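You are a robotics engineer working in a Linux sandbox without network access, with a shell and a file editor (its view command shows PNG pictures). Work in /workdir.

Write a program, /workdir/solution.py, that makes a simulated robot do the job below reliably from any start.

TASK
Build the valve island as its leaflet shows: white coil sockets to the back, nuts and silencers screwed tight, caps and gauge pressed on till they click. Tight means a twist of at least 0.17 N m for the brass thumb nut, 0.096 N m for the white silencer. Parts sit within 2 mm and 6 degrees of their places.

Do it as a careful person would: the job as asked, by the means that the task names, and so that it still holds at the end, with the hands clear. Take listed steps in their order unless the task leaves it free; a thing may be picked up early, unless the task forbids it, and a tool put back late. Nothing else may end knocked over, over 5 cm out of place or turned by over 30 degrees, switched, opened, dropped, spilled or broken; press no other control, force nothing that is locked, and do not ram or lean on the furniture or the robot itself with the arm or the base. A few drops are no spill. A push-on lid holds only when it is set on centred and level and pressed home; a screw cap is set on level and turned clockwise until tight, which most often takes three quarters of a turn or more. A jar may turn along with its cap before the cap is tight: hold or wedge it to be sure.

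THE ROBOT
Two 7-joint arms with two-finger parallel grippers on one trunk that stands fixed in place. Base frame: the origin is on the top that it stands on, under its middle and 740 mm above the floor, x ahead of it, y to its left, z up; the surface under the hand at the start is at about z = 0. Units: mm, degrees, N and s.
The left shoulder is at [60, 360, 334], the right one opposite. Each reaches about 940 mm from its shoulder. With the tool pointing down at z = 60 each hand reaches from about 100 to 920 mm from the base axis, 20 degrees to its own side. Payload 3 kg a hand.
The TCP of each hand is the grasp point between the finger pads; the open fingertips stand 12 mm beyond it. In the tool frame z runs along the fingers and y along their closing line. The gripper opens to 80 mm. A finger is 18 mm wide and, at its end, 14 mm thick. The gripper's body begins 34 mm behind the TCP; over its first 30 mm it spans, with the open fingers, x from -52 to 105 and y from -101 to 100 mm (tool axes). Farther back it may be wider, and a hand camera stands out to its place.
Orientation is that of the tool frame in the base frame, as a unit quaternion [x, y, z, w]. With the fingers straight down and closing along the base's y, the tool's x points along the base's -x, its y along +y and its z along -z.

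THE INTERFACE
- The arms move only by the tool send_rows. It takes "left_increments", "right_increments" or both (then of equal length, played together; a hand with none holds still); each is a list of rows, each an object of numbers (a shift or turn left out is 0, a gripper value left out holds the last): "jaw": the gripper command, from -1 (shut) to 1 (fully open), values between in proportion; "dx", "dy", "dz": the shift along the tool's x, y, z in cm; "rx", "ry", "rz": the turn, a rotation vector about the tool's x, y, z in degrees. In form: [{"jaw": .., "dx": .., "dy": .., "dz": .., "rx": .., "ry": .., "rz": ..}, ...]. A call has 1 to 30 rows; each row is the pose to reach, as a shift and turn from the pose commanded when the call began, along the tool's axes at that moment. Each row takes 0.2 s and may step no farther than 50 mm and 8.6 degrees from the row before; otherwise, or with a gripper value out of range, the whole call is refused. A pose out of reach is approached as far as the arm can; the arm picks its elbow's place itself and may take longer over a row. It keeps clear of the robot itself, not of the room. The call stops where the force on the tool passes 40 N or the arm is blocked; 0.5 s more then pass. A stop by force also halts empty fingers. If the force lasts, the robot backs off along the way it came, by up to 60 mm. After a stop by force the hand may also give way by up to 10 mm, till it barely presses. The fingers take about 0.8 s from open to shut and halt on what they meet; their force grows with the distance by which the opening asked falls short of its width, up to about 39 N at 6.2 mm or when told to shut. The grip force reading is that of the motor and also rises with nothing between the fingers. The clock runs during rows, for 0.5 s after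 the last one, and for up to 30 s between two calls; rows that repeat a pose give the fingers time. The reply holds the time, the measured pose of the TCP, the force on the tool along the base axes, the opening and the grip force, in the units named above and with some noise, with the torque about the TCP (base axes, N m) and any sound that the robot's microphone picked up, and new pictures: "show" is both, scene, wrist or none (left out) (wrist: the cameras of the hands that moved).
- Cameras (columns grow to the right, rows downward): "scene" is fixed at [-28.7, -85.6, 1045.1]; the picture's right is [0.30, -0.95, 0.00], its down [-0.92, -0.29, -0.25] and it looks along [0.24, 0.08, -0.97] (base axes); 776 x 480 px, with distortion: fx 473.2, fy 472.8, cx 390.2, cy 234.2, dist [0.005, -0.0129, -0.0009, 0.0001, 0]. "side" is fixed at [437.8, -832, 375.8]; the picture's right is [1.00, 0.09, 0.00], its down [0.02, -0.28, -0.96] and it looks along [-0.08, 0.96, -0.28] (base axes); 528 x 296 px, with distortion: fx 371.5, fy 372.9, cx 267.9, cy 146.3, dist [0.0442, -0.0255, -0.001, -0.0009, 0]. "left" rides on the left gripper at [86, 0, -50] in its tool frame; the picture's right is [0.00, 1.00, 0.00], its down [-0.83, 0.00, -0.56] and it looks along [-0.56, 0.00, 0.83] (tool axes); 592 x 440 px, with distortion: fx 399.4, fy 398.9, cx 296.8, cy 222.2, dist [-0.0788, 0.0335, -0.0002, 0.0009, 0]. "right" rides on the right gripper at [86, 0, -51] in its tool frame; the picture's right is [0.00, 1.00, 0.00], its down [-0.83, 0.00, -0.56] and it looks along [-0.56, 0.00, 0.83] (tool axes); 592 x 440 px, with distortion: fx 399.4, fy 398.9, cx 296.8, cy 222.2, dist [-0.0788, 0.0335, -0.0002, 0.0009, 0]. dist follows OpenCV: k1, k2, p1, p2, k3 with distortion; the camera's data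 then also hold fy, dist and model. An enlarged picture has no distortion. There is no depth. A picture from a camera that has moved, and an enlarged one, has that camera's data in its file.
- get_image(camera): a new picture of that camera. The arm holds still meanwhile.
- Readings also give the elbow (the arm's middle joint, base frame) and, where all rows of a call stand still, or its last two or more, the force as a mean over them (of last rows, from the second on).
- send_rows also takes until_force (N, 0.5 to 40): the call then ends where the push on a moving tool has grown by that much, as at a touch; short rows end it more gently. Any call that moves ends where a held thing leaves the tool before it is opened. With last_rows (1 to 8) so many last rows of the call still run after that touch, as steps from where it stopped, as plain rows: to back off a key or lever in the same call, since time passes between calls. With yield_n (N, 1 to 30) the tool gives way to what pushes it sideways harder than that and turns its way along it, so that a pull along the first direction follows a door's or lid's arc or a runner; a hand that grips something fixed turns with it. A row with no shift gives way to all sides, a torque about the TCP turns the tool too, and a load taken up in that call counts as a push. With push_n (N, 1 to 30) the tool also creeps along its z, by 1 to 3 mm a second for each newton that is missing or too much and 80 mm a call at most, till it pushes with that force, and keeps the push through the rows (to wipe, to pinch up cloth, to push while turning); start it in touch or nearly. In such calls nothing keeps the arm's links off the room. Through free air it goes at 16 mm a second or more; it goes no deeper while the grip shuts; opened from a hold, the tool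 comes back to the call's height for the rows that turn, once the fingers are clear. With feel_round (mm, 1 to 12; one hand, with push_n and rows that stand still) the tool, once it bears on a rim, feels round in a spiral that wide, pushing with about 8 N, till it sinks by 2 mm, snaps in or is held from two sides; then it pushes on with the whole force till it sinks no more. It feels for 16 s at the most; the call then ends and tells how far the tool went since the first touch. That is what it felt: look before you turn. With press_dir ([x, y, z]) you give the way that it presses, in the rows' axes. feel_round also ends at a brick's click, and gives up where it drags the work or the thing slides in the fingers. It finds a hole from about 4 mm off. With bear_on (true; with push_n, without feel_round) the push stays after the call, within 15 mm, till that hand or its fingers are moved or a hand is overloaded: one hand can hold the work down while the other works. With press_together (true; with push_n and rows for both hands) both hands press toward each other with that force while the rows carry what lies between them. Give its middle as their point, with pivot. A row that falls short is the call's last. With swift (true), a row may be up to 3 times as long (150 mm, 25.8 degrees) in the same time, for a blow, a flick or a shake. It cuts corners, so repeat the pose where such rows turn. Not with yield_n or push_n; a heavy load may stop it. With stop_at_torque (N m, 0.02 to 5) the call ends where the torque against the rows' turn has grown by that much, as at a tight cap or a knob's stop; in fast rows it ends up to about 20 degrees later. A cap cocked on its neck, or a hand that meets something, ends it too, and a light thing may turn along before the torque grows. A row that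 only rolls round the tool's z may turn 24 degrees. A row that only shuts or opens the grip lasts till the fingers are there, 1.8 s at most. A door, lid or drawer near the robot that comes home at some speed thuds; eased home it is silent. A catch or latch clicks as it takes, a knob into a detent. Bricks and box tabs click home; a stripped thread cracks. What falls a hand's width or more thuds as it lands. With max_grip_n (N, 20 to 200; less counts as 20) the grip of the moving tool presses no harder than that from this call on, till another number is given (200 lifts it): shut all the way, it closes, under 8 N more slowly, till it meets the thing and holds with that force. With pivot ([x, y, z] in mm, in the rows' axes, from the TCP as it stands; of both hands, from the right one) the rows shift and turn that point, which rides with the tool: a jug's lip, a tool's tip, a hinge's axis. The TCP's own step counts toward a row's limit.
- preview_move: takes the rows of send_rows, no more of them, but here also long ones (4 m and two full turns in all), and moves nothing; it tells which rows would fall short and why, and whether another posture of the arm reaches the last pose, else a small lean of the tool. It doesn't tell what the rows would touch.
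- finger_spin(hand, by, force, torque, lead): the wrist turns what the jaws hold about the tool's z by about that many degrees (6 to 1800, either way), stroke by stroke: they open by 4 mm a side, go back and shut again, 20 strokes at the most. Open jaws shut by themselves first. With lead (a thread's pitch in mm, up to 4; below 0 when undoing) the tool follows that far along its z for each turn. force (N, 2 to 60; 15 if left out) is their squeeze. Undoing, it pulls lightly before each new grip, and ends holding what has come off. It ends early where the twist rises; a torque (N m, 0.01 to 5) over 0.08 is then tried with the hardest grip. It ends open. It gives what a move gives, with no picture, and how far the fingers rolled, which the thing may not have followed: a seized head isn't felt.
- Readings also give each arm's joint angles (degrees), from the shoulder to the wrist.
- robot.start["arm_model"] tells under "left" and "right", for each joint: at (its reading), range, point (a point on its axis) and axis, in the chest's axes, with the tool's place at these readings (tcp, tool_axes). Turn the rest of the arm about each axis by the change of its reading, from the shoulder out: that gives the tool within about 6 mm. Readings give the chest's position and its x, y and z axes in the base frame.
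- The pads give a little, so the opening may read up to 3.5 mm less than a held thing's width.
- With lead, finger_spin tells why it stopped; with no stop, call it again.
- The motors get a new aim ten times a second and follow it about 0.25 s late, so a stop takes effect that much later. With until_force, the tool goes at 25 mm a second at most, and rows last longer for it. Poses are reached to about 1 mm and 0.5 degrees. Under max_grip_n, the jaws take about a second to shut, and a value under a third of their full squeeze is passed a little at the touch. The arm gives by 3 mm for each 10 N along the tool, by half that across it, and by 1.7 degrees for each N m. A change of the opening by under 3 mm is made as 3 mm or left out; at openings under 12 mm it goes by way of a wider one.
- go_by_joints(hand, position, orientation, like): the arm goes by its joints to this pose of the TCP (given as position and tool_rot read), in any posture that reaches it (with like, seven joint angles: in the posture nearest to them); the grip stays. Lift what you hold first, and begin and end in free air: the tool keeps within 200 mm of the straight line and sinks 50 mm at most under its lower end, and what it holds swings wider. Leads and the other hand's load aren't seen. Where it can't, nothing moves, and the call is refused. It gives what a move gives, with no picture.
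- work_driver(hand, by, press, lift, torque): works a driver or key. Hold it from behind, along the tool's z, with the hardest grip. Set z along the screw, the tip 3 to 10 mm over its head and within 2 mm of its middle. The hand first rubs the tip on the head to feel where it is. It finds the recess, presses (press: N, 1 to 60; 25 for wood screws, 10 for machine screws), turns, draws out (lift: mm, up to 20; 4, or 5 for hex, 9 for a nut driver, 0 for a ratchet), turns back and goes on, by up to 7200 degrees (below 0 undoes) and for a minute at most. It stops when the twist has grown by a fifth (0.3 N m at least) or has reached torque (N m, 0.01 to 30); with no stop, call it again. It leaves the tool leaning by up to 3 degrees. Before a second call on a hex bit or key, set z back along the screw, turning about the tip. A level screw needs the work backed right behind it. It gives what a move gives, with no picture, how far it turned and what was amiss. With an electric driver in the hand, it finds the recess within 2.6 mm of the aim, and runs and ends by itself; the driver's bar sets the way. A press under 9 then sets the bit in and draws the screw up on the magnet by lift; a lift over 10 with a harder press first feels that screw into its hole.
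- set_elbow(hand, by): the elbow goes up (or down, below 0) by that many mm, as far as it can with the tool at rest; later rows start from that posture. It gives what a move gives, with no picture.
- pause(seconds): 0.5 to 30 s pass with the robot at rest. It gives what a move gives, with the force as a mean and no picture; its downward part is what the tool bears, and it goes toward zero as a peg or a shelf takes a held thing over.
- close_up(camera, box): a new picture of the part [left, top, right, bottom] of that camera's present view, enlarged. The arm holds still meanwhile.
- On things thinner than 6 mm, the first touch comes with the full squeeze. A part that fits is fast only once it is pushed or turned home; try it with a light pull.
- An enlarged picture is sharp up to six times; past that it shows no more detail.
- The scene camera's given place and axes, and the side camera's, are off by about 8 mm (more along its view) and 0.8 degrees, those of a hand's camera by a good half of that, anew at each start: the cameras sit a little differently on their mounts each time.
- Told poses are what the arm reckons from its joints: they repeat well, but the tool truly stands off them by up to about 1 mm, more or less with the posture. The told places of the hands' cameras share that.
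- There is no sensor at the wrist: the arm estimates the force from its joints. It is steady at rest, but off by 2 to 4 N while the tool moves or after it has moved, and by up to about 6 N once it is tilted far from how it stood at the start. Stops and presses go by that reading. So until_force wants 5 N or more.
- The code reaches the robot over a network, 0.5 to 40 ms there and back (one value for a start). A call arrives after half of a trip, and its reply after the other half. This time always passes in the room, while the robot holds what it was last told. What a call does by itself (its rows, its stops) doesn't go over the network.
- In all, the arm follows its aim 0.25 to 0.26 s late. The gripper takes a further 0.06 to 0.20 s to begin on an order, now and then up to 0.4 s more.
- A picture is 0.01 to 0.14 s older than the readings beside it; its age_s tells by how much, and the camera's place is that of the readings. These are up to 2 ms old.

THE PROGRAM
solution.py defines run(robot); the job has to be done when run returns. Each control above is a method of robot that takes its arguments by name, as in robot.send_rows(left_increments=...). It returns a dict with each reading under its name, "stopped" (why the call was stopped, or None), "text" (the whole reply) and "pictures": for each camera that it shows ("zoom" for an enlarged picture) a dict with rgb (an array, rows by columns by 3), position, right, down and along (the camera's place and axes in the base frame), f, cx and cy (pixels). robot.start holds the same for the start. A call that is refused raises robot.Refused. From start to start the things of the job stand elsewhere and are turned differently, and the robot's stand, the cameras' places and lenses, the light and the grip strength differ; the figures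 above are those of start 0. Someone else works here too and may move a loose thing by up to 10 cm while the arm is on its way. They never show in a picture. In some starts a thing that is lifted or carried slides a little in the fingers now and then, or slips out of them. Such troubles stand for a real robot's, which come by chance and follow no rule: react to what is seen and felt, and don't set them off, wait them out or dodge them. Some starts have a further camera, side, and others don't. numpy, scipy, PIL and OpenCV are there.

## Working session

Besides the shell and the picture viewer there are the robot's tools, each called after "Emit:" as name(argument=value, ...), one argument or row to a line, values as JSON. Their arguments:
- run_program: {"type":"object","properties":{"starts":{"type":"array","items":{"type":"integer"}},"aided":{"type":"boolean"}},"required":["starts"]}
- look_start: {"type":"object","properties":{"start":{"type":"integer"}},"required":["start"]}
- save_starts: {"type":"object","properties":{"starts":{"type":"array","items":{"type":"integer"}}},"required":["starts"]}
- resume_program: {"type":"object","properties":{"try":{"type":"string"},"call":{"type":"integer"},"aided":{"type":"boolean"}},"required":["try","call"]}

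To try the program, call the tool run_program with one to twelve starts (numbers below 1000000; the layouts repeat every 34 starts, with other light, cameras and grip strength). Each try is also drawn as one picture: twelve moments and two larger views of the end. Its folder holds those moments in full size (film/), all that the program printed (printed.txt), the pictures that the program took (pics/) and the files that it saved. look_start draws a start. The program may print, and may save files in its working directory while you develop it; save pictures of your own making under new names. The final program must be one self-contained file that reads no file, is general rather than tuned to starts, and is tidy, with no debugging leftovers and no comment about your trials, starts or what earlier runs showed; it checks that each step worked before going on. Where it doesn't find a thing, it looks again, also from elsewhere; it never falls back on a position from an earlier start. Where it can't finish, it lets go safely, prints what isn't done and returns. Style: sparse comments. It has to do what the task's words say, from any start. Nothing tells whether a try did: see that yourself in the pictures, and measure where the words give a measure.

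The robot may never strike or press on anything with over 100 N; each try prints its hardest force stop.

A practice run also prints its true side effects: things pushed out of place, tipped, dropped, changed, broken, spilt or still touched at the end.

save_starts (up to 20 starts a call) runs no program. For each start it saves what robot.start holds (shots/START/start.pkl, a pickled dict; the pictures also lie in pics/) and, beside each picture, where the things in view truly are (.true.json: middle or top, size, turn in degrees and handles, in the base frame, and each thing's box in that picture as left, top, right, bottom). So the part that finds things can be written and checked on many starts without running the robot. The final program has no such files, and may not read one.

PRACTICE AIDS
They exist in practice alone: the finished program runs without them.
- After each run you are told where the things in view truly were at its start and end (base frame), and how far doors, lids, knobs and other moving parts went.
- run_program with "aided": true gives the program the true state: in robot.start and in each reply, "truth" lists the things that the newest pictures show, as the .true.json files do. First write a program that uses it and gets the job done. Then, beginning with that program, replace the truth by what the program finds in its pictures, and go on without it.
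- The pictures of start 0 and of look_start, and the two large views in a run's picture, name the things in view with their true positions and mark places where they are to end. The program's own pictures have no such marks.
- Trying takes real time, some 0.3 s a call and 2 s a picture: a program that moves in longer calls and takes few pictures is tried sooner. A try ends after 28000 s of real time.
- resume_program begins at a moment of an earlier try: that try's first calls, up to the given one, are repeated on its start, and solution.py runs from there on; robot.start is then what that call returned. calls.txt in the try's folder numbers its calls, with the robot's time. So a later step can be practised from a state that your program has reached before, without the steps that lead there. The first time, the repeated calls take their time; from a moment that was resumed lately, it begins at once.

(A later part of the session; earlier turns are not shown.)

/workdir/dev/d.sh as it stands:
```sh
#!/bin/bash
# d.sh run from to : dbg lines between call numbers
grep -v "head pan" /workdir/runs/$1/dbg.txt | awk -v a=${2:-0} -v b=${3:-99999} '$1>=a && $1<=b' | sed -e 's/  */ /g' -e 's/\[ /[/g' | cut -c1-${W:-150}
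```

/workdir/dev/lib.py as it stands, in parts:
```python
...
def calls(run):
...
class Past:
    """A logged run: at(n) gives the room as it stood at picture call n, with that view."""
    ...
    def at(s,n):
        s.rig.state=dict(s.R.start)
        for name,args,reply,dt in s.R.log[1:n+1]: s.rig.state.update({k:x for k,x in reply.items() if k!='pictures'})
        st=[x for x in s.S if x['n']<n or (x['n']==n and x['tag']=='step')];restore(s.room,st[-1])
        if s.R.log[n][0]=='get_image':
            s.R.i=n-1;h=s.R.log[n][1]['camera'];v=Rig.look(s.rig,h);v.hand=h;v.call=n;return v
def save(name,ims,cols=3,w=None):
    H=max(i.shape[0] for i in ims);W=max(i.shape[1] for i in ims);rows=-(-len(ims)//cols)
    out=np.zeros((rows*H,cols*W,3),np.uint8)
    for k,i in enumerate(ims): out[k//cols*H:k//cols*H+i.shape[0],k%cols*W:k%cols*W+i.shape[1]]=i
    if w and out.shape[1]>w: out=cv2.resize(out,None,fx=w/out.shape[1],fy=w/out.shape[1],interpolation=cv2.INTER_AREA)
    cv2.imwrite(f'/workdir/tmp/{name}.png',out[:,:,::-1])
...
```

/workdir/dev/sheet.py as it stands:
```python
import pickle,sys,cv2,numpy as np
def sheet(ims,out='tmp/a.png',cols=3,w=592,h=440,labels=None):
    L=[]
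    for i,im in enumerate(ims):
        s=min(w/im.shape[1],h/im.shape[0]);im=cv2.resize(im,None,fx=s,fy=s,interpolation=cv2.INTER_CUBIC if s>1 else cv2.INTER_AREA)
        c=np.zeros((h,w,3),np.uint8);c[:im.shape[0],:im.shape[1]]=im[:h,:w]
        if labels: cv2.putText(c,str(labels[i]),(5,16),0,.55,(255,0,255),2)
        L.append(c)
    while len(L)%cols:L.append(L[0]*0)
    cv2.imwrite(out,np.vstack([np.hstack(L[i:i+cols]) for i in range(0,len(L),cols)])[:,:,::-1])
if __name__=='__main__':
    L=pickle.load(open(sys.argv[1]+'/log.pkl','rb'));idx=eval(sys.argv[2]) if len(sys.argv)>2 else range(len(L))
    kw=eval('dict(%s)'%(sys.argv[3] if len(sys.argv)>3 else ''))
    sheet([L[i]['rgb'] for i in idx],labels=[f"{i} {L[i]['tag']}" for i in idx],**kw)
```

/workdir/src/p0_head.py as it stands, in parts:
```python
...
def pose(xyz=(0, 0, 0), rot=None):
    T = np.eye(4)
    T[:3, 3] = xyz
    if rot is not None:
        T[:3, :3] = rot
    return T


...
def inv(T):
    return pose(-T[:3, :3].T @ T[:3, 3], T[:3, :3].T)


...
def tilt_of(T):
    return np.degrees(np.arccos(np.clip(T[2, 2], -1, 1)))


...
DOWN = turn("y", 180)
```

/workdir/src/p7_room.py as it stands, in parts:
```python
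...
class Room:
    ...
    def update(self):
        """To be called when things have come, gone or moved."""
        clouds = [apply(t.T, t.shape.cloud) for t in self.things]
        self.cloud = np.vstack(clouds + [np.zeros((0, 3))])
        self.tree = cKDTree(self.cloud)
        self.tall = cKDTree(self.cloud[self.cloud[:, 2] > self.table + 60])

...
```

```bash
cd /workdir; cat src/p8_survey.py; cat dev/lib.py
```

```text
# ---------------------------------------------------------------- looking about

def calibrate(sightings, island):
    """The island's pose, the hand cameras' true mounts and the joint errors, from views of the manifold."""
    cameras, data = list(dict.fromkeys(view.camera for view, _ in sightings)), []
    for view, T in sightings:
        view.locate(view.told)
        o = Outline(view, SHAPES["manifold"], T, (), 3.0)
        offset, merit = o.peaks(1.0)
        good = (merit > 0.55) & (abs(offset) < 1.0) & (o.own[:, 2] > -0.1)
        weight = np.sqrt(o.weight[good] / o.weight[good].sum()) * np.linalg.norm(view.eye - T[:3, 3]) / view.focal[0]
        data.append((view, o.own[good], o.normal[good], (o.uv + offset[:, None] * o.normal)[good], weight))
    prior = np.r_[[30, 30, 1, 0.05, 0.05, 5], np.tile([6, 6, 10] + [0.6] * 3 + [0.07] * 7 + [0.7] * 3, len(cameras))]

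    def misses(x):
        for camera, own in zip(cameras, x[6:].reshape(-1, 16)):
            camera.fix, camera.arm.errors = twist(own[:6]), own[6:]
        T, out = island @ twist(x[:6]), []
        for view, own, normal, seen, weight in data:
            view.locate()
            out.append(weight * ((view.project(apply(T, own)) - seen) * normal).sum(1))
        return out

    x = least_squares(lambda x: np.concatenate([0.06 * x / prior, *misses(x)]), np.zeros(len(prior))).x
    return island @ twist(x[:6]), [np.linalg.norm(miss) for miss in misses(x)]


def sight_manifold(view):
    """The manifold's pose as this view has it; the port pattern alone leaves station, row and scale open."""
    spots = []
    for rise in (0, -10, 10, -20, 20, -30, 30):
        spots.append(spot_manifold(view, DECK + rise))
        score, G = max(spots, key=lambda s: s[0])
        if score > 0.62:
            break
    if score < 0.4:
        return None
    shape, ray, found = SHAPES["manifold"], view.eye - G[:3, 3], []
    spreads = max(1.0, view.focal[0] / np.linalg.norm(ray)) * np.array([3, 2, 1.5, 1, 0.7])
    for u, rise, v in itertools.product((0, -34, 34), (0, -8, 8), (0, -9, 9)):
        T = shift(*(rise * ray / ray[2])) @ G @ shift(u, v)
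        T = fit([view], shape, T, free=(9, 9, 9, 1, 1, 5), spreads=spreads)
        found.append((Outline(view, shape, T).agreement(), T))
        if found[-1][0] > 0.8:
            break
    agreement, T = max(found, key=lambda f: f[0])
    return T if agreement > 0.45 else None


class Survey:
    """Finds the island, learns the hand cameras on it, and finds the things round it."""

    def __init__(self, room):
        self.room, self.rig = room, room.rig
        self.views, self.sightings, self.outlooks, self.scene_spot = [], [], None, None

    def set_island(self, T):
        room = self.room
        room.island, room.table = T, T[2, 3] - DECK
        for thing in room.things:
            if thing.name in ("manifold", "fittings"):
                thing.T = T
        room.update()

    def locate_island(self):
        room, rig = self.room, self.rig
        scene = View(rig.state["pictures"]["scene"], Camera())
        T = sight_manifold(scene)
        if T is not None:
            self.scene_spot = scene.on_level(scene.project(T[:3, 3]), DECK)[0]
        for hand, y in (("left", 300), ("right", -100), ("left", 100), ("left", 520), ("right", -350)):
            if T is None:
                room.reach(hand, rig.gaze(hand, np.array([280, y, 0.0]), 0, 480, 0))
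                T = sight_manifold(rig.look(hand))
        if T is None:
            raise Trouble("the manifold was not found")
        T = shift(*T[:2, 3], DECK) @ turn("z", yaw_of(T))
        # Until the leaflets are found, the whole back of the bench counts as taken up by them.
        room.things = [Thing("manifold", T), Thing("fittings", T)]
        room.things += [Thing("leaflet", T @ shift(u, 150, -DECK)) for u in (-220, 200, 620)]
        self.set_island(T)

    def learn_camera(self, hand):
        room, rig = self.room, self.rig

        def posture(yaw, distance, slant):
            T = rig.gaze(hand, room.island[:3, 3], yaw, distance, slant)
            q, cost = room.postures(hand, T, 10)
            if len(q) and cost[0] < 9 and min(room.hand_gaps(T, 80)) > 20:
                return q[0, 6], T
            return None

        shots = []
        for distance, slant, picks in ((200, 34, (0, 0.5, 1)), (250, 0, (0.25, 0.75)), (230, 50, (0.5,))):
            options = [p for yaw in range(0, 360, 15) if (p := posture(yaw, distance, slant))]
            options.sort(key=lambda p: p[0])
            shots += [options[round(f * (len(options) - 1))] for f in picks if options]
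        for _, T in sorted(shots, key=lambda p: p[0]):
            try:
                room.reach(hand, T)
            except Trouble:
                continue
            self.add(rig.look(hand))
        if sum(view.camera is rig.cameras[hand] for view, _ in self.sightings) < 3:
            raise Trouble(f"the {hand} camera could not be set up on the manifold")

    def add(self, view):
        self.views.append(view)
        if view.inside(view.project(self.room.island[:3, 3]), 30) and (T := sight_manifold(view)) is not None:
            self.sightings.append((view, T))

    def settle_cameras(self):
        for hand in HANDS:
            self.rig.learn_mount(hand)
        middle = np.median([T[:3, 3] for _, T in self.sightings], axis=0)
        sightings = [(view, T) for view, T in self.sightings if np.linalg.norm(T[:3, 3] - middle) < 45]
        while True:
            if min(sum(view.camera is c for view, _ in sightings) for c in self.rig.cameras.values()) < 3:
                raise Trouble("the views of the manifold do not agree")
            T, misses = calibrate(sightings, self.room.island)
            if max(misses) < 1.0:
                break
            sightings.pop(np.argmax(misses))
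        self.set_island(T)
        for view in self.views:
            view.locate()
        mat = apply(T, [[u, v, -DECK] for u in range(-380, 380, 10) for v in range(-100, 160, 10)])
        for camera in self.rig.cameras.values():
            seen = []
            for view in self.views:
                if view.camera is camera:
                    uv = view.project(mat)
                    seen += list(view.sample(view.smooth, uv)[self.visible(view, mat)])
                    view.cache.clear()
            camera.mat = np.log(np.median(seen, axis=0) + 8)

    def visible(self, view, points):
        seen = view.inside(view.project(points), 22)
        seen[seen] = ~view.hidden(points[seen], posed(t for t in self.room.things if t.name == "manifold"))
        return seen

    def plan_outlooks(self):
        """Poses from which a hand's camera overlooks a part of the bench, and the spots that each shows."""
        room, rig = self.room, self.rig
        spots = apply(room.island, [[u, v, 15 - DECK] for u in range(-600, 561, 20) for v in range(-340, 341, 20)])
        local = apply(inv(room.island), spots)
        self.spots = spots[(spots[:, 0] > -60) & ((local[:, 1] < 230) | (abs(abs(local[:, 0]) - 330) < 130))]
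        self.outlooks = []
        for hand in HANDS:
            for u in (-430, -220, 0, 220, 400):
                for v, yaw in [(v, yaw) for v in (-190, -40, 120) for yaw in range(0, 360, 45)]:
                    T = rig.gaze(hand, apply(room.island, (u, v, -DECK)), yaw, 440, 5)
                    q, cost = room.postures(hand, T, 15)
                    if len(q) and cost[0] < 7 and min(room.hand_gaps(T, 80)) > 24:
                        view = copy.copy(rig.lenses[hand])
                        view.locate(T @ rig.cameras[hand].mount)
                        view.screens = rig.screens(hand, T, 80, {**room.parking, hand: q[0]})
                        self.outlooks.append((hand, T, q[0], self.visible(view, self.spots)))

    def next_view(self, wanted, hands=HANDS):
        """Takes the picture that shows most of the wanted spots, and wants these less from then on."""
        rig = self.rig
        gains = [(wanted @ shown) * (hand in hands) * (1 - np.abs(q - rig.joints(hand)).max() / 1500)
                 for hand, _, q, shown in self.outlooks]
        for i in np.argsort(gains)[::-1][:6]:
            hand, T, q, shown = self.outlooks[i]
            try:
                view = self.look_from(hand, q, T)
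            except Trouble:
                continue
            wanted[shown] *= 0.2
            return view
        raise Trouble("no place to look from")

    def look_from(self, hand, q, T):
        self.room.park(other(hand))
        self.room.travel(hand, q, T)
        if self.rig.opening(hand) < 75:
            self.rig.jaws(hand, 80)
        return self.rig.look(hand)

    def overview(self):
        """The scene camera's picture with both arms parked, roughly set right on the manifold."""
        for hand in HANDS:
            self.room.park(hand, 1)
        picture = self.rig.call("get_image", camera="scene")["pictures"]["scene"]
        view = View(picture, Camera(), screens=[self.rig.bulk(self.room.parking)])
        if self.scene_spot is not None:
            view.locate(shift(*(self.room.island[:3, 3] - self.scene_spot)[:2]) @ view.frame)
        return view

    def explore(self):
        self.locate_island()
        self.plan_outlooks()
        wanted = np.ones(len(self.spots))
        for hand, side in zip(HANDS, (1, -1)):
            self.learn_camera(hand)
            mine = wanted * (side * self.spots[:, 1] > -60)
            for _ in range(5):
                if max(mine @ shown for h, _, _, shown in self.outlooks if h == hand) < 60:
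                    break
                self.add(self.next_view(mine, [hand]))
                wanted[self.visible(self.views[-1], self.spots)] *= 0.2
        self.settle_cameras()
import os;os.environ['OMP_NUM_THREADS']=os.environ['OPENBLAS_NUM_THREADS']='1'
import sys,pickle,json,time,glob
sys.path.insert(0,'/workdir/dev')
for _f in sorted(glob.glob('/workdir/src/p*.py')): exec(compile(open(_f).read(),_f,'exec'))
from sheet import sheet
np.set_printoptions(precision=2,suppress=True,linewidth=200)
def start(s): return pickle.load(open(f'/workdir/shots/{s}/start.pkl','rb'))
def things(s):
    seen={}
    for f in glob.glob(f'/workdir/shots/{s}/pics/*.true.json'):
        for t in json.load(open(f))['things']: seen[(t['name'],tuple(t['centre']))]=t
    return list(seen.values())
def arms(s=0):
    d=start(s);c=pose(d['chest position'],np.array(d['chest axes']).T)
    return {h:Arm(d['arm_model'][h],c) for h in HANDS}
def views_of(run,cams=None):
    cams=cams or {}
    out=[]
    for p in pickle.load(open(f'/workdir/runs/{run}/log.pkl','rb')):
        v=View(p,cams.setdefault(p['cam'],Camera()));v.p=p;out.append(v)
    return out
def overlay(view,items,z=4,pad=12,others=(),box=None):
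    O=[Outline(view,s,T,[*others,*[x for x in items if x[1] is not T]]) for s,T in items]
    uv=np.vstack([o.uv for o in O]+[np.zeros((0,2))])
    if box is None:
        if len(uv)==0: return view.rgb
        lo=np.maximum(uv.min(0)-pad,0).astype(int);hi=np.minimum(uv.max(0)+pad,(view.width,view.height)).astype(int)
    else: lo,hi=np.maximum(np.array(box[:2]),0).astype(int),np.array(box[2:]).astype(int)
    im=cv2.resize(view.rgb[lo[1]:hi[1],lo[0]:hi[0]],None,fx=z,fy=z,interpolation=cv2.INTER_CUBIC)
    for p in uv: cv2.circle(im,tuple((((p-lo+.5)*z-.5)*8).astype(int).tolist()),int(8*max(1,z/4)),(255,0,255),-1,cv2.LINE_AA,3)
    return im
def calls(run):
    out=[]
    with open(f'/workdir/runs/{run}/calls.pkl','rb') as f:
        while True:
            try: out.append(pickle.load(f))
            except Exception: break
    files=sorted(glob.glob(f'/workdir/runs/{run}/pics/*.png'));used={}
    for name,args,reply,dt in out:
        for cam,p in reply.get('pictures',{}).items():
            mine=[x for x in files if x.endswith(f'_{cam}.png')]
            k=used.get(cam,0)
            while k<len(mine) and np.abs(np.array(json.load(open(mine[k][:-3]+'json'))['position'] if json.load(open(mine[k][:-3]+'json')).get('position') else p['position'])-p['position']).max()>.2: k+=1
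            if k<len(mine): p['file']=mine[k]
            used[cam]=k+1
    return out
def loaded(reply):
    r=dict(reply)
    if 'pictures' in r: r['pictures']={c:{**p,'rgb':cv2.imread(p['file'])[:,:,::-1].copy()} for c,p in r['pictures'].items() if 'file' in p}
    return r
class Replay:
    """Feeds the logged replies back, whatever is asked, as long as the controls match."""
    class Refused(Exception): pass
    def __init__(s,run): s.log=calls(run);s.start=loaded(s.log[0][2]);s.i=0
    def __getattr__(s,name):
        def f(**k):
            s.i+=1
            if s.i>=len(s.log) or s.log[s.i][0]!=name: raise EOFError(f'replay differs at {s.i}: {name}')
            if 'refused' in s.log[s.i][2]: raise s.Refused(s.log[s.i][2]['refused'])
            return loaded(s.log[s.i][2])
        return f
def run_views(run,upto=10**9):
    """The rig and the hand views of a run, without replaying its logic."""
    R=Replay(run);rig=Rig(R);vs=[]
    for i,(name,args,reply,dt) in enumerate(R.log[1:upto],1):
        if name=='get_image' and args['camera'] in HANDS and 'refused' not in reply:
            R.i=i-1;v=rig.look(args['camera']);v.call=i;v.hand=args['camera'];v.opening=rig.opening(v.hand);v.q=rig.joints(v.hand);vs.append(v)
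        elif name!='get_image': rig.state.update({k:x for k,x in reply.items() if k!='pictures'})
    return rig,vs
def surveyed(run,upto=10**9):
    """A Survey as it stands after the cameras are settled, from a run's pictures."""
    import os
    rig,vs=run_views(run,upto);room=Room(rig);sv=Survey(room);f=f'/workdir/runs/{run}/sight.pkl'
    if os.path.exists(f): Ts=pickle.load(open(f,'rb'))
    else: Ts=[sight_manifold(v) for v in vs];pickle.dump(Ts,open(f,'wb'))
    sv.views=vs;sv.sightings=[(v,T) for v,T in zip(vs,Ts) if T is not None]
    T=shift(*np.median([T[:2,3] for v,T in sv.sightings],0),28)@turn('z',-90)
    room.things=[Thing('manifold',T),Thing('fittings',T)];sv.set_island(T);sv.settle_cameras()
    return sv
def states(d):
    out=[]
    with open(d+'/states.pkl','rb') as f:
        while True:
            try: out.append(pickle.load(f))
            except Exception: return out
def restore(room,st):
    def th(name,T,score,fitted,solids):
        shape=None
        if solids: shape=Shape([Solid([(c[c[:,2]==z,:2],z) for z in np.unique(c[:,2])]) for c in solids],(),3.)
        t=Thing(name,T,score,shape);t.fitted=fitted;return t
    room.island=st['island'];room.table=room.island[2,3]-DECK;room.things=[th(*t) for t in st['things']];room.update()
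    room.loads={h:l and (th(*l[0]),l[1]) for h,l in st['loads'].items()}
    for h,(fix,mat,err,*more) in st['cams'].items():
        c=room.rig.cameras[h];c.fix,c.mat,c.arm.errors=fix,mat,np.r_[err,0,0,0][:10]
        if more: c.mount,c.offset=more
class Past:
    """A logged run: at(n) gives the room as it stood at picture call n, with that view."""
    def __init__(s,run):
        s.R=Replay(run);s.S=states(f'/workdir/runs/{run}');s.rig=Rig(s.R);s.room=Room(s.rig);s.sv=Survey(s.room);s.F=Finder(s.sv)
        s.pics=[i for i,c in enumerate(s.R.log) if c[0]=='get_image']
    def at(s,n):
        s.rig.state=dict(s.R.start)
        for name,args,reply,dt in s.R.log[1:n+1]: s.rig.state.update({k:x for k,x in reply.items() if k!='pictures'})
        st=[x for x in s.S if x['n']<n or (x['n']==n and x['tag']=='step')];restore(s.room,st[-1])
        if s.R.log[n][0]=='get_image':
            s.R.i=n-1;h=s.R.log[n][1]['camera'];v=Rig.look(s.rig,h);v.hand=h;v.call=n;return v
def save(name,ims,cols=3,w=None):
    H=max(i.shape[0] for i in ims);W=max(i.shape[1] for i in ims);rows=-(-len(ims)//cols)
    out=np.zeros((rows*H,cols*W,3),np.uint8)
    for k,i in enumerate(ims): out[k//cols*H:k//cols*H+i.shape[0],k%cols*W:k%cols*W+i.shape[1]]=i
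    if w and out.shape[1]>w: out=cv2.resize(out,None,fx=w/out.shape[1],fy=w/out.shape[1],interpolation=cv2.INTER_AREA)
    cv2.imwrite(f'/workdir/tmp/{name}.png',out[:,:,::-1])
def marked(view,shape,T,others=(),size=330,r=None):
    """Crop with edge points, green where borne out."""
    o=Outline(view,shape,T,others,3.);c=view.project(apply(T,shape.middle));r=r or int(shape.radius*view.focal[0]/np.linalg.norm(view.eye-apply(T,shape.middle)))+8;z=size/(2*r)
    M=np.float32([[z,0,(r-c[0])*z],[0,z,(r-c[1])*z]]);im=cv2.warpAffine(view.rgb,M,(size,size),flags=cv2.INTER_CUBIC)
    if o.count:
        off,m=o.peaks(1.5);g=np.exp(-.5*off**2)*np.minimum(m/.6,1)
        for p,x in zip(o.uv,g): cv2.circle(im,tuple(((M@np.r_[p,1])*8).astype(int).tolist()),10,(int(255*(1-x)),int(255*x),0),-1,cv2.LINE_AA,3)
    cv2.putText(im,'%.2f f%.2f'%(rate([view],shape,T,others),tone_fill(view,shape,T,others)),(3,16),0,.55,(255,255,0),1)
    return im
```

```bash
cd /workdir; for s in 1 2 4 27; do echo "== $s"; grep -n "STEP" runs/009_start$s/dbg.txt | awk '{print $1,$3}' | sed 's/.*://' | tr '\n' ' '; echo; done; ls runs | tail -14
```

```text
== 1
63 seal 82 seal 103 seal 124 seal 145 block 206 blue 249 red 274 green 296 bar 317 nut 878 silencer 1306 silencer 1393 gauge 
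== 2
67 seal 89 seal 112 seal 133 seal 158 block 177 blue 201 red 313 green 335 bar 380 nut 861 silencer 1010 silencer 1322 gauge 
== 4
58 seal 76 seal 100 seal 315 silencer 375 silencer 947 gauge 
== 27
60 seal 80 seal 103 seal 124 seal 145 block 205 blue 228 red 278 green 302 bar 322 nut 1067 silencer 1865 silencer 1929 gauge 
008_start21
008_start27
009_start0
009_start1
009_start12
009_start16
009_start17
009_start2
009_start27
009_start3
009_start4
009_start6
009_start7
009_start9
```

```bash
cd /workdir; W=130 dev/d.sh 009_start1 878 1000 | grep -v "stops so far" | head -70
```

```text
878 found None
878 STEP silencer t 2728.9
878 plan left at [390. -178. 27.] tilt 0 slant 0 0 w 18 32 lift 0.0 0.0 cost 4.24 to manifold 
886 confirm [0.16 -0.73 10.69] 0.71
895 in_hand [0.73 -0.05 0.33 0.11 -0.11 -0.04] 0.56 op [17.0, 79.9]
895 drift [-0.14 -0.4 0. -0.08]
897 stop 6.76
899 stop 7.97
901 stop 7.36
903 stop 8.06
905 stop 7.46
907 stop 8.07
909 stop 7.96
911 stop 6.56
911 peck None
913 in_hand [0.06 -0.06 0.08 0.06 -0.06 -0.04] 0.5 op [17.0, 79.9]
913 drift [-0.16 -0.64 0.04 -0.09]
915 stop 6.84
917 stop 7.94
919 stop 7.14
921 stop 7.94
923 stop 7.34
925 stop 7.95
927 stop 7.94
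929 stop 7.14
929 peck None
930 TROUBLE the silencer does not go in
936 stop 4.3
939 plan left at [389. -178. 27.] tilt 0 slant 0 0 w 18 32 lift 0.0 0.0 cost 13.24 to manifold 
944 confirm [-0.37 -0.53 9.66] 0.64
953 in_hand [-0.22 0.11 -0.17 -0.04 0.59 0.02] 0.47 op [17.0, 79.9]
953 drift [-0.07 -0.25 0.1 -0.08]
955 stop 7.16
957 stop 6.96
959 stop 7.16
961 stop 7.36
963 stop 7.46
965 stop 7.56
967 stop 7.05
969 stop 7.46
969 peck None
971 in_hand [0.11 0.06 -0.05 0.06 0.12 0.03] 0.42 op [17.0, 79.9]
971 drift [-0.24 -0.14 0.19 -0.08]
973 stop 7.32
975 stop 7.82
977 stop 7.22
979 stop 7.12
981 stop 7.92
983 stop 7.92
985 stop 7.22
987 stop 7.22
987 peck None
988 TROUBLE the silencer does not go in
997 plan left at [389. -178. 27.] tilt 0 slant 0 0 w 18 32 lift 0.0 0.0 cost 22.24 to manifold 
```

```bash
cd /workdir; W=130 dev/d.sh 009_start4 100 460 | grep -v "stops so far" | head -110
```

```text
100 drift [0.64 0.07 0.16 0.06]
100 verify [0.03 -0.12 -0.34 -0.31 0.06 -0.21] 0.84
100 STEP seal t 193.7
101 plan left at [275. 608. 17.] tilt 0 slant 20 20 w 52 66 lift 0.0 6.0 cost 14.63 to (array([440., 500., 0.]), 0, 0) 
111 confirm [-0.14 -0.01 -0.02] 0.85
121 plan left at [440. 500. 3.] tilt 0 slant 0 0 w 52 66 lift 5.0 0.0 cost 10.11 to (array([440., 500., 0.]), 0, 0) 
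126 confirm [-0.55 0.2 -0.26] 0.95
136 plan left at [440. 500. 3.] tilt 0 slant 0 0 w 52 66 lift 3.0 0.0 cost 6.57 to (array([440., 500., 0.]), 0, 0) 
141 confirm [-0.35 0.3 -0.22] 0.97
151 plan left at [440. 500. 3.] tilt 0 slant 0 0 w 52 66 lift 3.0 0.0 cost 6.67 to (array([440., 500., 0.]), 0, 0) 
156 confirm [-0.34 0.36 0.21] 0.97
166 plan left at [440. 500. 3.] tilt 0 slant 0 0 w 52 66 lift 3.0 0.0 cost 6.58 to (array([440., 500., 0.]), 0, 0) 
171 confirm [1.03 0.78 -0.45] 0.97
181 plan left at [440. 500. 3.] tilt 0 slant 0 0 w 52 66 lift 3.0 0.0 cost 6.63 to (array([440., 500., 0.]), 0, 0) 
186 confirm [0.75 -0.06 0.23] 0.96
196 plan left at [440. 500. 3.] tilt 0 slant 0 0 w 52 66 lift 3.0 0.0 cost 6.65 to (array([440., 500., 0.]), 0, 0) 
201 confirm [-0.15 0.45 -0.22] 0.97
211 plan left at [440. 500. 3.] tilt 0 slant 0 0 w 52 66 lift 3.0 0.0 cost 6.66 to (array([440., 500., 0.]), 0, 0) 
216 confirm [-0.79 0.52 -0.07] 0.97
226 plan left at [440. 500. 3.] tilt 0 slant 0 0 w 52 66 lift 3.0 0.0 cost 6.63 to (array([440., 500., 0.]), 0, 0) 
231 confirm [0.23 0.59 -0.13] 0.97
241 plan left at [440. 500. 3.] tilt 0 slant 0 0 w 52 66 lift 3.0 0.0 cost 6.76 to (array([440., 500., 0.]), 0, 0) 
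246 confirm [0.32 0.38 -0.36] 0.96
256 plan left at [440. 500. 3.] tilt 0 slant 0 0 w 52 66 lift 3.0 0.0 cost 6.63 to (array([440., 500., 0.]), 0, 0) 
261 confirm [0.17 -0.48 0.12] 0.97
271 plan left at [440. 500. 3.] tilt 0 slant 0 0 w 52 66 lift 3.0 0.0 cost 6.71 to (array([440., 500., 0.]), 0, 0) 
276 confirm [0.17 0.53 0.39] 0.96
283 stop 0.15
286 plan left at [440. 500. 3.] tilt 0 slant 0 0 w 52 66 lift 3.0 0.0 cost 6.69 to (array([440., 500., 0.]), 0, 0) 
291 confirm [0.09 0.64 -0.08] 0.96
301 plan left at [440. 500. 3.] tilt 0 slant 0 0 w 52 66 lift 3.0 0.0 cost 6.7 to (array([440., 500., 0.]), 0, 0) 
306 confirm [0.76 0.37 0.04] 0.97
315 STEP silencer t 540.4
316 plan right at [434. 166. 27.] tilt 0 slant 0 0 w 18 32 lift 0.0 0.0 cost 3.93 to manifold 
324 confirm [-0.54 0.3 1.43] 0.75
332 in_hand [-0.3 0.17 -0.23 -0.05 0.13 0.02] 0.61 op [66.0, 16.9]
332 drift [-0.02 -0.3 -0.15 -0.02]
334 stop 2.44
334 peck 2.44
335 # finger_spin [127.98 -22.43 29.61] op 28.1 60.0 1 
337 # finger_spin [128.47 -23.04 29.12] op 28.1 60.0 1 
339 # finger_spin [127.97 -22.75 29.02] op 28.2 60.0 1 
341 # finger_spin [127.67 -22.35 29.32] op 28.2 60.0 1 
343 # finger_spin [128.07 -22.75 28.62] op 28.1 60.0 1 
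345 # finger_spin [128.17 -22.85 28.62] op 28.2 60.0 1 
347 # finger_spin [127.46 -22.05 28.92] op 28.2 60.0 1 
349 # finger_spin [127.46 -22.26 28.52] op 28.1 60.0 1 
351 # finger_spin [126.96 -22.96 28.52] op 28.2 60.0 1 
353 # finger_spin [128.36 -23.06 28.63] op 28.2 60.0 1 
355 # finger_spin [127.76 -22.66 28.52] op 28.1 60.0 1 
357 # finger_spin [127.76 -22.56 28.23] op 28.2 60.0 1 
359 # finger_spin [127.86 -22.76 28.43] op 28.2 60.0 1 
361 # finger_spin [127.76 -22.56 28.23] op 28.1 60.0 1 
363 # finger_spin [127.96 -22.56 27.63] op 28.2 60.0 1 
365 # finger_spin [128.16 -22.76 27.73] op 28.2 60.0 1 
367 # finger_spin [127.86 -22.26 27.83] op 28.1 60.0 1 
369 # finger_spin [128.33 -22.71 27.87] op 28.2 41.0 2 the twist at the wrist rose to the torque asked for 
371 # finger_spin [128.22 -22.62 27.88] op 28.2 2.0 2 the twist at the wrist rose to the torque asked for 
375 drift [0.06 0.31 0.24 0. ]
375 verify [0.04 0.03 0.29 0.54 -0.18 0. ] 0.78
375 STEP silencer t 756.4
376 plan right at [352. 208. 9.] tilt 90 slant 20 70 w 18 32 lift 3.0 0.0 cost 25.12 to manifold 
381 confirm [-0.04 -0.07 0. ] 0.72
390 in_hand [3.47 -0.03 -2.76 0.26 1.29 0.68] 0.66 op [66.0, 16.4]
390 drift [0.28 0.26 -0.23 0.11]
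392 stop 3.61
394 stop 3.9
396 stop 6.9
398 stop 7.6
400 stop 3.7
400 peck 3.2
401 > send_rows {'stopped': 'stopped in row 3 (right hand): it sank and bears again, or is held fro', 'the right tool went since t
401 # send_rows [134.49 26.82 28.61] op 16.5 stopped in row 3 (right hand): it sank and bears again, or i 
403 in_hand [-0.07 0.06 -0.09 -0. 0.14 0. ] 0.61 op [66.0, 16.4]
403 drift [0.23 0.37 -0.34 0.09]
405 stop 3.97
407 stop 3.97
409 stop 3.87
411 stop 3.87
413 stop 3.87
415 stop 3.77
417 stop 6.77
419 stop 3.87
419 peck 3.37
420 > send_rows {'the right tool went since the first touch': '[0.0, -0.2, -0.1]'}
420 # send_rows [134.89 26.92 28.62] op 16.4 
421 TROUBLE the silencer does not go in
427 stop 1.2
430 plan right at [352. 208. 9.] tilt 90 slant 20 70 w 18 32 lift 3.0 0.0 cost 27.53 to holder 
435 confirm [0.14 0.25 0. ] 0.71
444 in_hand [0.03 0.16 0.02 0. -0.02 0. ] 0.46 op [66.0, 16.5]
444 drift [-1.04 -0.82 0.42 0.03]
446 stop 7.61
448 stop 7.72
450 stop 6.52
450 peck 6.02
451 > send_rows {'the right tool went since the first touch': '[2.4, 1.9, -2.7]'}
451 # send_rows [327.26 149.32 16.09] op 16.5 
454 drift [-1.25 1.74 0.16 -0.08]
454 TROUBLE the silencer is not home
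455 plan right at [440. 106. 32.] tilt 3 slant 0 3 w 18 32 lift 0.0 0.0 cost 3.02 to manifold 
```

```bash
cd /workdir; for s in 1 2 27 6 9 17 3 12; do echo "== $s"; dev/d.sh 009_start$s 0 9999 | awk '/STEP silencer/{f=1} /STEP gauge/{f=0} f' | grep -E "stop [-0-9]|peck|plan|STEP|TROUBLE" | grep -v "stops so far" | awk '{ if ($2=="stop") printf "%s ", $3; else if ($2=="peck") printf "=>%s\n", $3; else if ($2=="plan") printf "[%s %s t%s sl %s/%s %s] ", $1,$3,$9,$11,$12,$NF; else if ($2=="STEP") printf "\nSTEP "; else printf "T(%s %s %s) ", $5,$6,$7 }' | cut -c1-170 | head -24; done
```

```text
== 1

STEP [878 left t0 sl 0/0 manifold] 6.76 7.97 7.36 8.06 7.46 8.07 7.96 6.56 =>None
6.84 7.94 7.14 7.94 7.34 7.95 7.94 7.14 =>None
T(does not go) 4.3 [939 left t0 sl 0/0 manifold] 7.16 6.96 7.16 7.36 7.46 7.56 7.05 7.46 =>None
7.32 7.82 7.22 7.12 7.92 7.92 7.22 7.22 =>None
T(does not go) [997 left t0 sl 0/0 manifold] 7.81 7.41 7.51 8.01 7.21 7.11 7.5 7.61 =>None
7.0 7.3 7.3 7.5 7.3 7.5 7.4 7.6 =>None
T(does not go) [1055 left t0 sl 0/0 manifold] 6.98 6.78 6.78 6.78 6.68 7.28 6.78 6.78 =>None
7.28 7.18 7.18 6.58 6.88 6.99 6.98 7.68 =>None
T(does not go) [1113 left t0 sl 0/0 manifold] 7.04 7.04 7.54 7.54 7.44 7.44 7.34 7.34 =>None
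7.57 7.37 7.57 6.97 7.17 7.58 7.47 7.17 =>None
T(does not go) [1171 left t0 sl 0/0 manifold] 7.69 8.39 7.29 8.19 8.09 7.69 7.49 7.59 =>None
7.82 8.03 8.02 7.62 7.33 7.73 7.42 8.63 =>None
T(does not go) [1229 left t0 sl 0/0 manifold] 7.08 6.78 7.08 7.08 6.98 6.78 6.98 6.48 =>None
6.22 =>6.22

STEP [1307 left t90 sl 0/0 90)] [1322 right t90 sl 20/70 manifold] =>-0.04
[1345 right t0 sl 0/0 INPLACE] 
== 2

STEP [861 left t90 sl 50/50 90)] [878 right t90 sl 20/70 manifold] T(refused: it found) T(cannot go down) [887 left t90 sl 20/70 manifold] T(refused: it found) T(refused:
[958 right t0 sl 0/0 INPLACE] 
STEP [1011 left t90 sl 20/70 manifold] T(refused: it found) T(refused: it found) [1037 left t90 sl 20/70 manifold] T(refused: it found) T(refused: it found) [1059 left t9
7.58 8.98 8.68 8.37 8.78 8.88 8.87 8.77 =>None
T(does not go) 
== 27

STEP [1067 left t0 sl 0/0 manifold] 8.68 8.88 8.67 8.88 8.88 8.78 8.38 8.78 =>None
8.32 8.82 8.42 8.42 8.42 8.23 8.22 7.73 =>None
T(does not go) 16.59 T(slipped out of) [1133 left t0 sl 0/0 manifold] 8.44 8.64 8.34 8.44 8.24 8.44 8.33 8.34 =>None
8.23 8.62 8.52 8.62 8.53 8.43 8.22 8.82 =>None
T(does not go) [1192 left t0 sl 0/0 manifold] 7.75 8.45 8.35 7.85 8.35 7.95 7.95 7.76 =>None
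8.36 8.37 7.37 8.26 8.26 8.07 8.26 7.97 =>None
T(does not go) [1248 left t0 sl 0/0 manifold] 8.04 8.64 8.34 8.64 8.34 8.05 7.74 8.34 =>None
8.27 8.27 8.07 8.56 8.57 7.87 8.07 8.37 =>None
T(does not go) [1304 left t0 sl 0/0 manifold] 8.82 8.62 8.52 9.21 8.72 8.62 9.21 9.31 =>None
8.98 8.88 9.18 9.08 9.08 8.88 8.78 9.18 =>None
T(does not go) 17.07 T(slipped out of) [1366 left t0 sl 0/0 manifold] 7.83 7.83 7.63 8.13 7.83 7.73 7.63 7.93 =>None
7.54 7.84 8.03 7.84 7.94 8.24 7.44 7.94 =>None
T(does not go) [1425 left t0 sl 0/0 manifold] 8.56 8.86 8.56 8.56 8.76 8.96 8.26 8.86 =>None
8.34 8.94 8.24 8.64 8.54 8.64 8.74 8.34 =>None
T(does not go) [1481 left t0 sl 0/0 manifold] 8.02 8.71 8.12 8.71 8.22 8.52 8.21 8.62 =>None
8.49 8.39 8.0 8.59 8.3 8.3 7.99 8.4 =>None
T(does not go) [1537 left t0 sl 0/0 manifold] 7.35 7.64 8.24 8.04 7.65 7.75 7.54 7.85 =>None
7.73 7.44 7.83 7.63 7.63 7.93 6.84 7.63 =>None
T(does not go) [1593 left t0 sl 0/0 manifold] 8.16 8.65 8.16 8.06 8.45 8.35 7.96 8.15 =>None
8.15 8.25 8.14 8.15 8.05 8.64 7.75 8.25 =>None
T(does not go) [1649 left t0 sl 0/0 manifold] 7.16 7.26 6.96 7.86 7.56 7.37 6.66 7.56 =>None
7.0 7.39 6.99 7.79 7.19 7.3 6.79 7.39 =>None
T(does not go) [1705 left t0 sl 0/0 manifold] 8.02 8.12 8.12 8.21 8.12 7.72 7.72 7.82 =>None
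== 6

STEP [719 left t0 sl 0/0 manifold] 2.41 =>2.41

STEP [780 left t90 sl 10/10 90)] [797 right t90 sl 10/80 manifold] =>-0.8
[819 right t0 sl 0/0 INPLACE] 
== 9

STEP [2657 left t0 sl 0/0 manifold] 2.63 =>2.63

STEP [2719 right t90 sl 10/80 manifold] 0.99 T(slipped out of) [2744 left t0 sl 0/0 INPLACE] 
== 17

STEP [1211 right t0 sl 0/0 manifold] 3.37 =>3.37

STEP [1278 left t90 sl 20/70 manifold] =>-0.82
[1307 right t0 sl 0/0 INPLACE] 
== 3

STEP [321 left t0 sl 0/0 manifold] 2.61 =>2.61

STEP [381 left t90 sl 20/70 manifold] =>-0.12
[402 left t0 sl 0/0 INPLACE] 
== 12

STEP [280 left t0 sl 0/0 manifold] 2.7 =>2.7

STEP [339 left t90 sl 0/0 90)] [354 left t90 sl 20/70 manifold] =>-0.42
[375 left t0 sl 0/0 INPLACE] 
```

```bash
cd /workdir/dev; cat > t32.py <<'E'
from lib import *
ims=[]
for run,n in (('009_start1',895),('009_start27',None),('009_start4',390)):
    P=Past(run)
    if n is None: n=[i for i in P.pics if i>1067][1]
    v=P.at(n); print(run,n,(inv(P.room.island)@v.tool)[:3].round(1))
    ims.append(v.rgb)
save('a',ims,3)
E
timeout 300 python3 -u t32.py
```

```text
009_start1 895 [[  0.9   0.5   0.  128.2]
 [  0.5  -0.9  -0.  -22.8]
 [ -0.    0.   -1.   48.4]]Traceback (most recent call last):
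  File "/workdir/dev/t32.py", line 6, in <module>
    v=P.at(n); print(run,n,(inv(P.room.island)@v.tool)[:3].round(1))
  File "/workdir/dev/lib.py", line 106, in at
    s.R.i=n-1;h=s.R.log[n][1]['camera'];v=Rig.look(s.rig,h);v.hand=h;v.call=n;return v
                                          ~~~~~~~~^^^^^^^^^
  File "/workdir/src/p6_rig.py", line 98, in look
    picture = self.call("get_image", camera=hand)["pictures"][hand]
              ~~~~~~~~~~~~~~~~~~~~~~~~~~~~~~~~~~~~~~~~~~~~~~~^^^^^^
KeyError: 'left'
```

View /workdir/tmp/a.png

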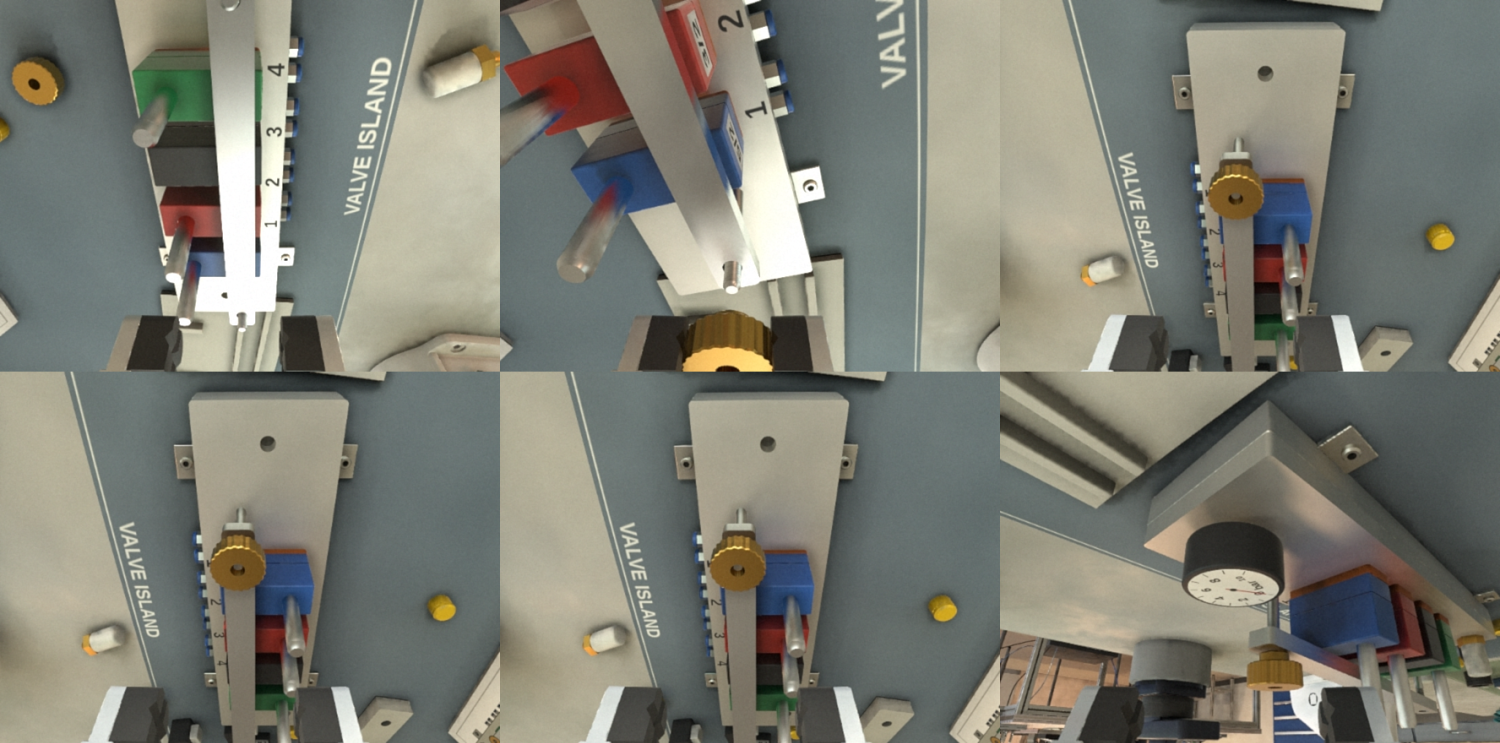

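```bash
cd /workdir/dev; ls ../runs/009_start27/pics | wc -l; ls ../runs/009_start1/pics | wc -l; ls ../runs/009_start1/film | head -20; cat > t32.py <<'E'
from lib import *
ims=[]
for run,n in (('009_start1',895),('009_start1',913),('009_start4',390)):
    P=Past(run)
    v=P.at(n); print(run,n,(inv(P.room.island)@v.tool)[:3].round(1))
    ims.append(v.rgb)
save('a',ims,3)
E
timeout 300 python3 -u t32.py
```

```text
248
270
00_0s.png
01_79s.png
02_154s.png
03_308s.png
04_610s.png
05_1043s.png
06_1323s.png
07_1758s.png
08_2479s.png
09_2975s.png
10_3302s.png
11_3806s.png
009_start1 895 [[  0.9   0.5   0.  128.2]
 [  0.5  -0.9  -0.  -22.8]
 [ -0.    0.   -1.   48.4]]
009_start1 913 [[  0.9   0.5   0.  126.5]
 [  0.5  -0.9  -0.  -24.1]
 [ -0.    0.   -1.   47.4]]
009_start4 390 [[ -0.3  -0.5  -0.8 135.3]
 [ -0.2   0.9  -0.5  26.8]
 [  0.9  -0.   -0.3  45.6]]
```

View /workdir/tmp/a.png

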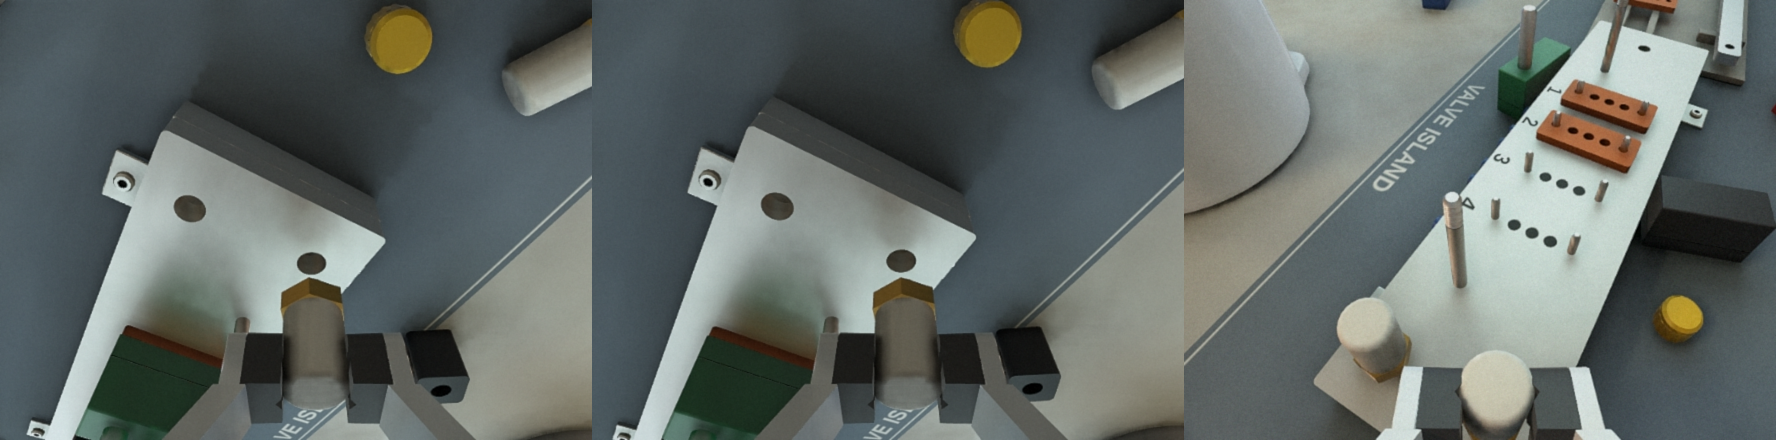

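```bash
cd /workdir/dev; cat > t33.py <<'E'
from lib import *
rows=[]
for s in (1,2,4,6,17,27,0,3,7,9,12,16):
    with open(f'/workdir/runs/009_start{s}/calls.pkl','rb') as f:
        L=[]
        while True:
            try: L.append(pickle.load(f))
            except Exception: break
    st=dict(L[0][2])
    for i,(n,a,r,dt) in enumerate(L[1:],1):
        old=dict(st); st.update(r)
        if n=='send_rows' and 'until_force' in a and r.get('stopped') and 'left the tool' not in r['stopped']:
            h='left' if 'left_increments' in a else 'right'
            d=np.array(st[h+'_position'])-old[h+'_position']
            T=pose(st[h+'_position'],Rotation.from_quat(st[h+'_tool_rot']).as_matrix())
            rows.append((s,i,a['until_force'],tilt_of(T@DOWN),-d[2],old[h+'_wrist_force'][2],st[h+'_wrist_force'][2],np.hypot(*st[h+'_wrist_force'][:2]),len(a[h+'_increments'])))
            if (s,i) in((4,396),(4,394)): print(r['text'][:420])
R=np.array(rows);print(len(R))
print(R[(R[:,0]==4)&(R[:,1]>390)&(R[:,1]<452)])
print(R[(R[:,0]==1)&(R[:,1]>890)&(R[:,1]<912)])
e=R[R[:,4]<1.5];print(len(e));print(e[np.argsort(e[:,6])][::max(1,len(e)//25)])
pickle.dump(R,open('../tmp/stops.pkl','wb'))
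E
timeout 300 python3 -u t33.py
```

```text
time_s: 796.2
left_position: [320.3, 470.4, 620.2]
left_tool_rot: [0.0, 1.0, 0.001, -0.001]
left_wrist_force: [-0.6, 0.4, 0.9]
left_wrist_torque: [-0.08, 0.16, 0.05]
left_opening: 66.0
left_gripper_force: 0.1
left_joint angles: [-5.4, -41.5, -8.8, 112.0, -6.3, 109.1, -14.1]
left_elbow: [-88.9, 357.9, 625.2]
right_position: [320.2, 295.5, 57.1]
right_tool_rot: [0.407, 0.717, 0.286, -0.488]
right_wrist_force: [0.3, 1.4
time_s: 798.6
left_position: [320.2, 470.4, 620.2]
left_tool_rot: [0.0, 1.0, 0.001, -0.001]
left_wrist_force: [-0.6, 0.1, 0.8]
left_wrist_torque: [-0.05, 0.17, 0.06]
left_opening: 66.0
left_gripper_force: 0.1
left_joint angles: [-5.4, -41.5, -8.8, 112.0, -6.3, 109.1, -14.1]
left_elbow: [-88.9, 357.9, 625.2]
right_position: [319.2, 296.6, 60.1]
right_tool_rot: [0.411, 0.716, 0.287, -0.485]
right_wrist_force: [1.7, -0.
507
[[  4.   392.     9.    69.03   4.    -0.2    1.3    2.02   6.  ]
 [  4.   394.     9.    68.91   2.8    0.8    1.6    1.43   5.  ]
 [  4.   396.     9.    68.64  -0.2    1.1    0.9    1.77   5.  ]
 [  4.   398.     9.    69.13   2.3   -0.8    1.5    1.5    7.  ]
 [  4.   400.     9.    68.78   7.4   -0.1    1.3    3.18   8.  ]
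 [  4.   405.     9.    68.51   3.8    1.6    1.     3.54   6.  ]
 [  4.   407.     9.    68.83   3.2   -1.2    1.8    0.82   5.  ]
 [  4.   409.     9.    68.54   3.8    0.8    3.5    0.98   6.  ]
 [  4.   411.     9.    68.97   1.8   -1.8    2.7    1.     4.  ]
 [  4.   413.     9.    68.75   3.5   -0.5    0.1    0.3    5.  ]
 [  4.   415.     9.    68.68   3.4   -0.8    2.1    1.02   5.  ]
 [  4.   417.     9.    68.68   0.3    0.5    0.9    1.14   5.  ]
 [  4.   419.     9.    68.8    5.9   -0.2    2.6    1.08   7.  ]
 [  4.   427.     9.    19.56  18.5   -1.8    0.7    1.97   8.  ]
 [  4.   446.     9.    69.93   4.3    0.6    1.4    1.36   8.  ]
 [  4.   448.     9.    70.44   2.2    0.4    0.5    0.99   7.  ]
 [  4.   450.     9.    70.1    4.5   -1.4    1.6    1.22   8.  ]]
[[  1.   897.     6.     0.26   3.8   -1.3    1.9    1.13   8.  ]
 [  1.   899.     6.     0.11   1.3   -1.2   -0.6    2.66   7.  ]
 [  1.   901.     6.     0.34   3.2   -2.3    1.5    1.49   8.  ]
 [  1.   903.     6.     0.11   2.4   -1.     1.5    3.66   7.  ]
 [  1.   905.     6.     0.26   3.4   -1.6    0.6    2.7    8.  ]
 [  1.   907.     6.     0.26   2.9   -1.3    1.9    2.66   8.  ]
 [  1.   909.     6.     0.41   2.6   -2.4   -0.2    0.41   8.  ]
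 [  1.   911.     6.     0.62   4.    -1.     1.9    1.92   8.  ]]
29
[[   9.    241.      9.     40.2     0.2    -4.4    -4.2     3.01   12.  ]
 [   1.   1416.     22.     10.11    1.2    -1.5    -4.1     0.89   17.  ]
 [  27.   1950.     22.      0.34    1.      0.8    -3.4     6.36   17.  ]
 [   2.    223.      9.     29.71    0.2    -3.7    -2.9     1.58    8.  ]
 [   9.   2816.     22.     10.59    1.2     2.2    -2.4     0.28   17.  ]
 [   2.    244.      9.     29.93    1.     -3.     -1.9     0.41   17.  ]
 [   9.    223.      9.     40.3    -0.     -1.3    -1.8     4.3    21.  ]
 [   4.    975.     22.      9.9     1.1    -0.7    -1.8     1.1    17.  ]
 [   2.    224.      9.     29.91    0.6    -2.9    -1.7     0.64   19.  ]
 [   9.    222.      9.     40.31    0.1    -1.6    -1.3     4.14    8.  ]
 [   2.    242.      9.     29.71    0.8    -0.5    -1.1     0.64   16.  ]
 [   2.   1361.     22.      0.7     1.2     1.6    -0.7     2.94   17.  ]
 [   1.    899.      6.      0.11    1.3    -1.2    -0.6     2.66    7.  ]
 [  17.   1376.     22.      0.23    1.1    -0.2    -0.2     3.83   17.  ]
 [   2.    728.      6.      0.62    1.4     0.1     0.5     1.65    9.  ]
 [   6.    886.     22.     26.78    0.4    -1.8     0.6     4.01   17.  ]
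 [   1.    917.      6.      0.26    1.4     0.1     0.7     0.81    7.  ]
 [   3.    469.     22.     10.47    1.      3.      0.8     1.84   17.  ]
 [   4.    396.      9.     68.64   -0.2     1.1     0.9     1.77    5.  ]
 [   4.    417.      9.     68.68    0.3     0.5     0.9     1.14    5.  ]
 [   0.    636.     22.      9.93    1.      3.8     0.9     2.14   17.  ]
 [   1.   1133.      6.      0.36    1.3     0.3     1.7     2.48    7.  ]
 [   4.    966.      6.     10.05   -0.      1.      1.8     1.     10.  ]
 [   7.    499.     22.      0.36    1.3     2.2     1.9     1.12   17.  ]
 [   9.    114.      9.     10.15    0.2     2.1     2.2     1.36    7.  ]
 [  12.    455.     22.     19.92    1.2     5.2     2.9     1.94   17.  ]
 [  27.   1289.      6.      0.26    1.4     0.9     3.3     2.      7.  ]
 [  27.   1087.      6.      0.11    1.3     1.7     3.4     1.98    7.  ]
 [  27.   1498.      6.      0.36    1.4     1.6     4.      1.94    7.  ]]
```

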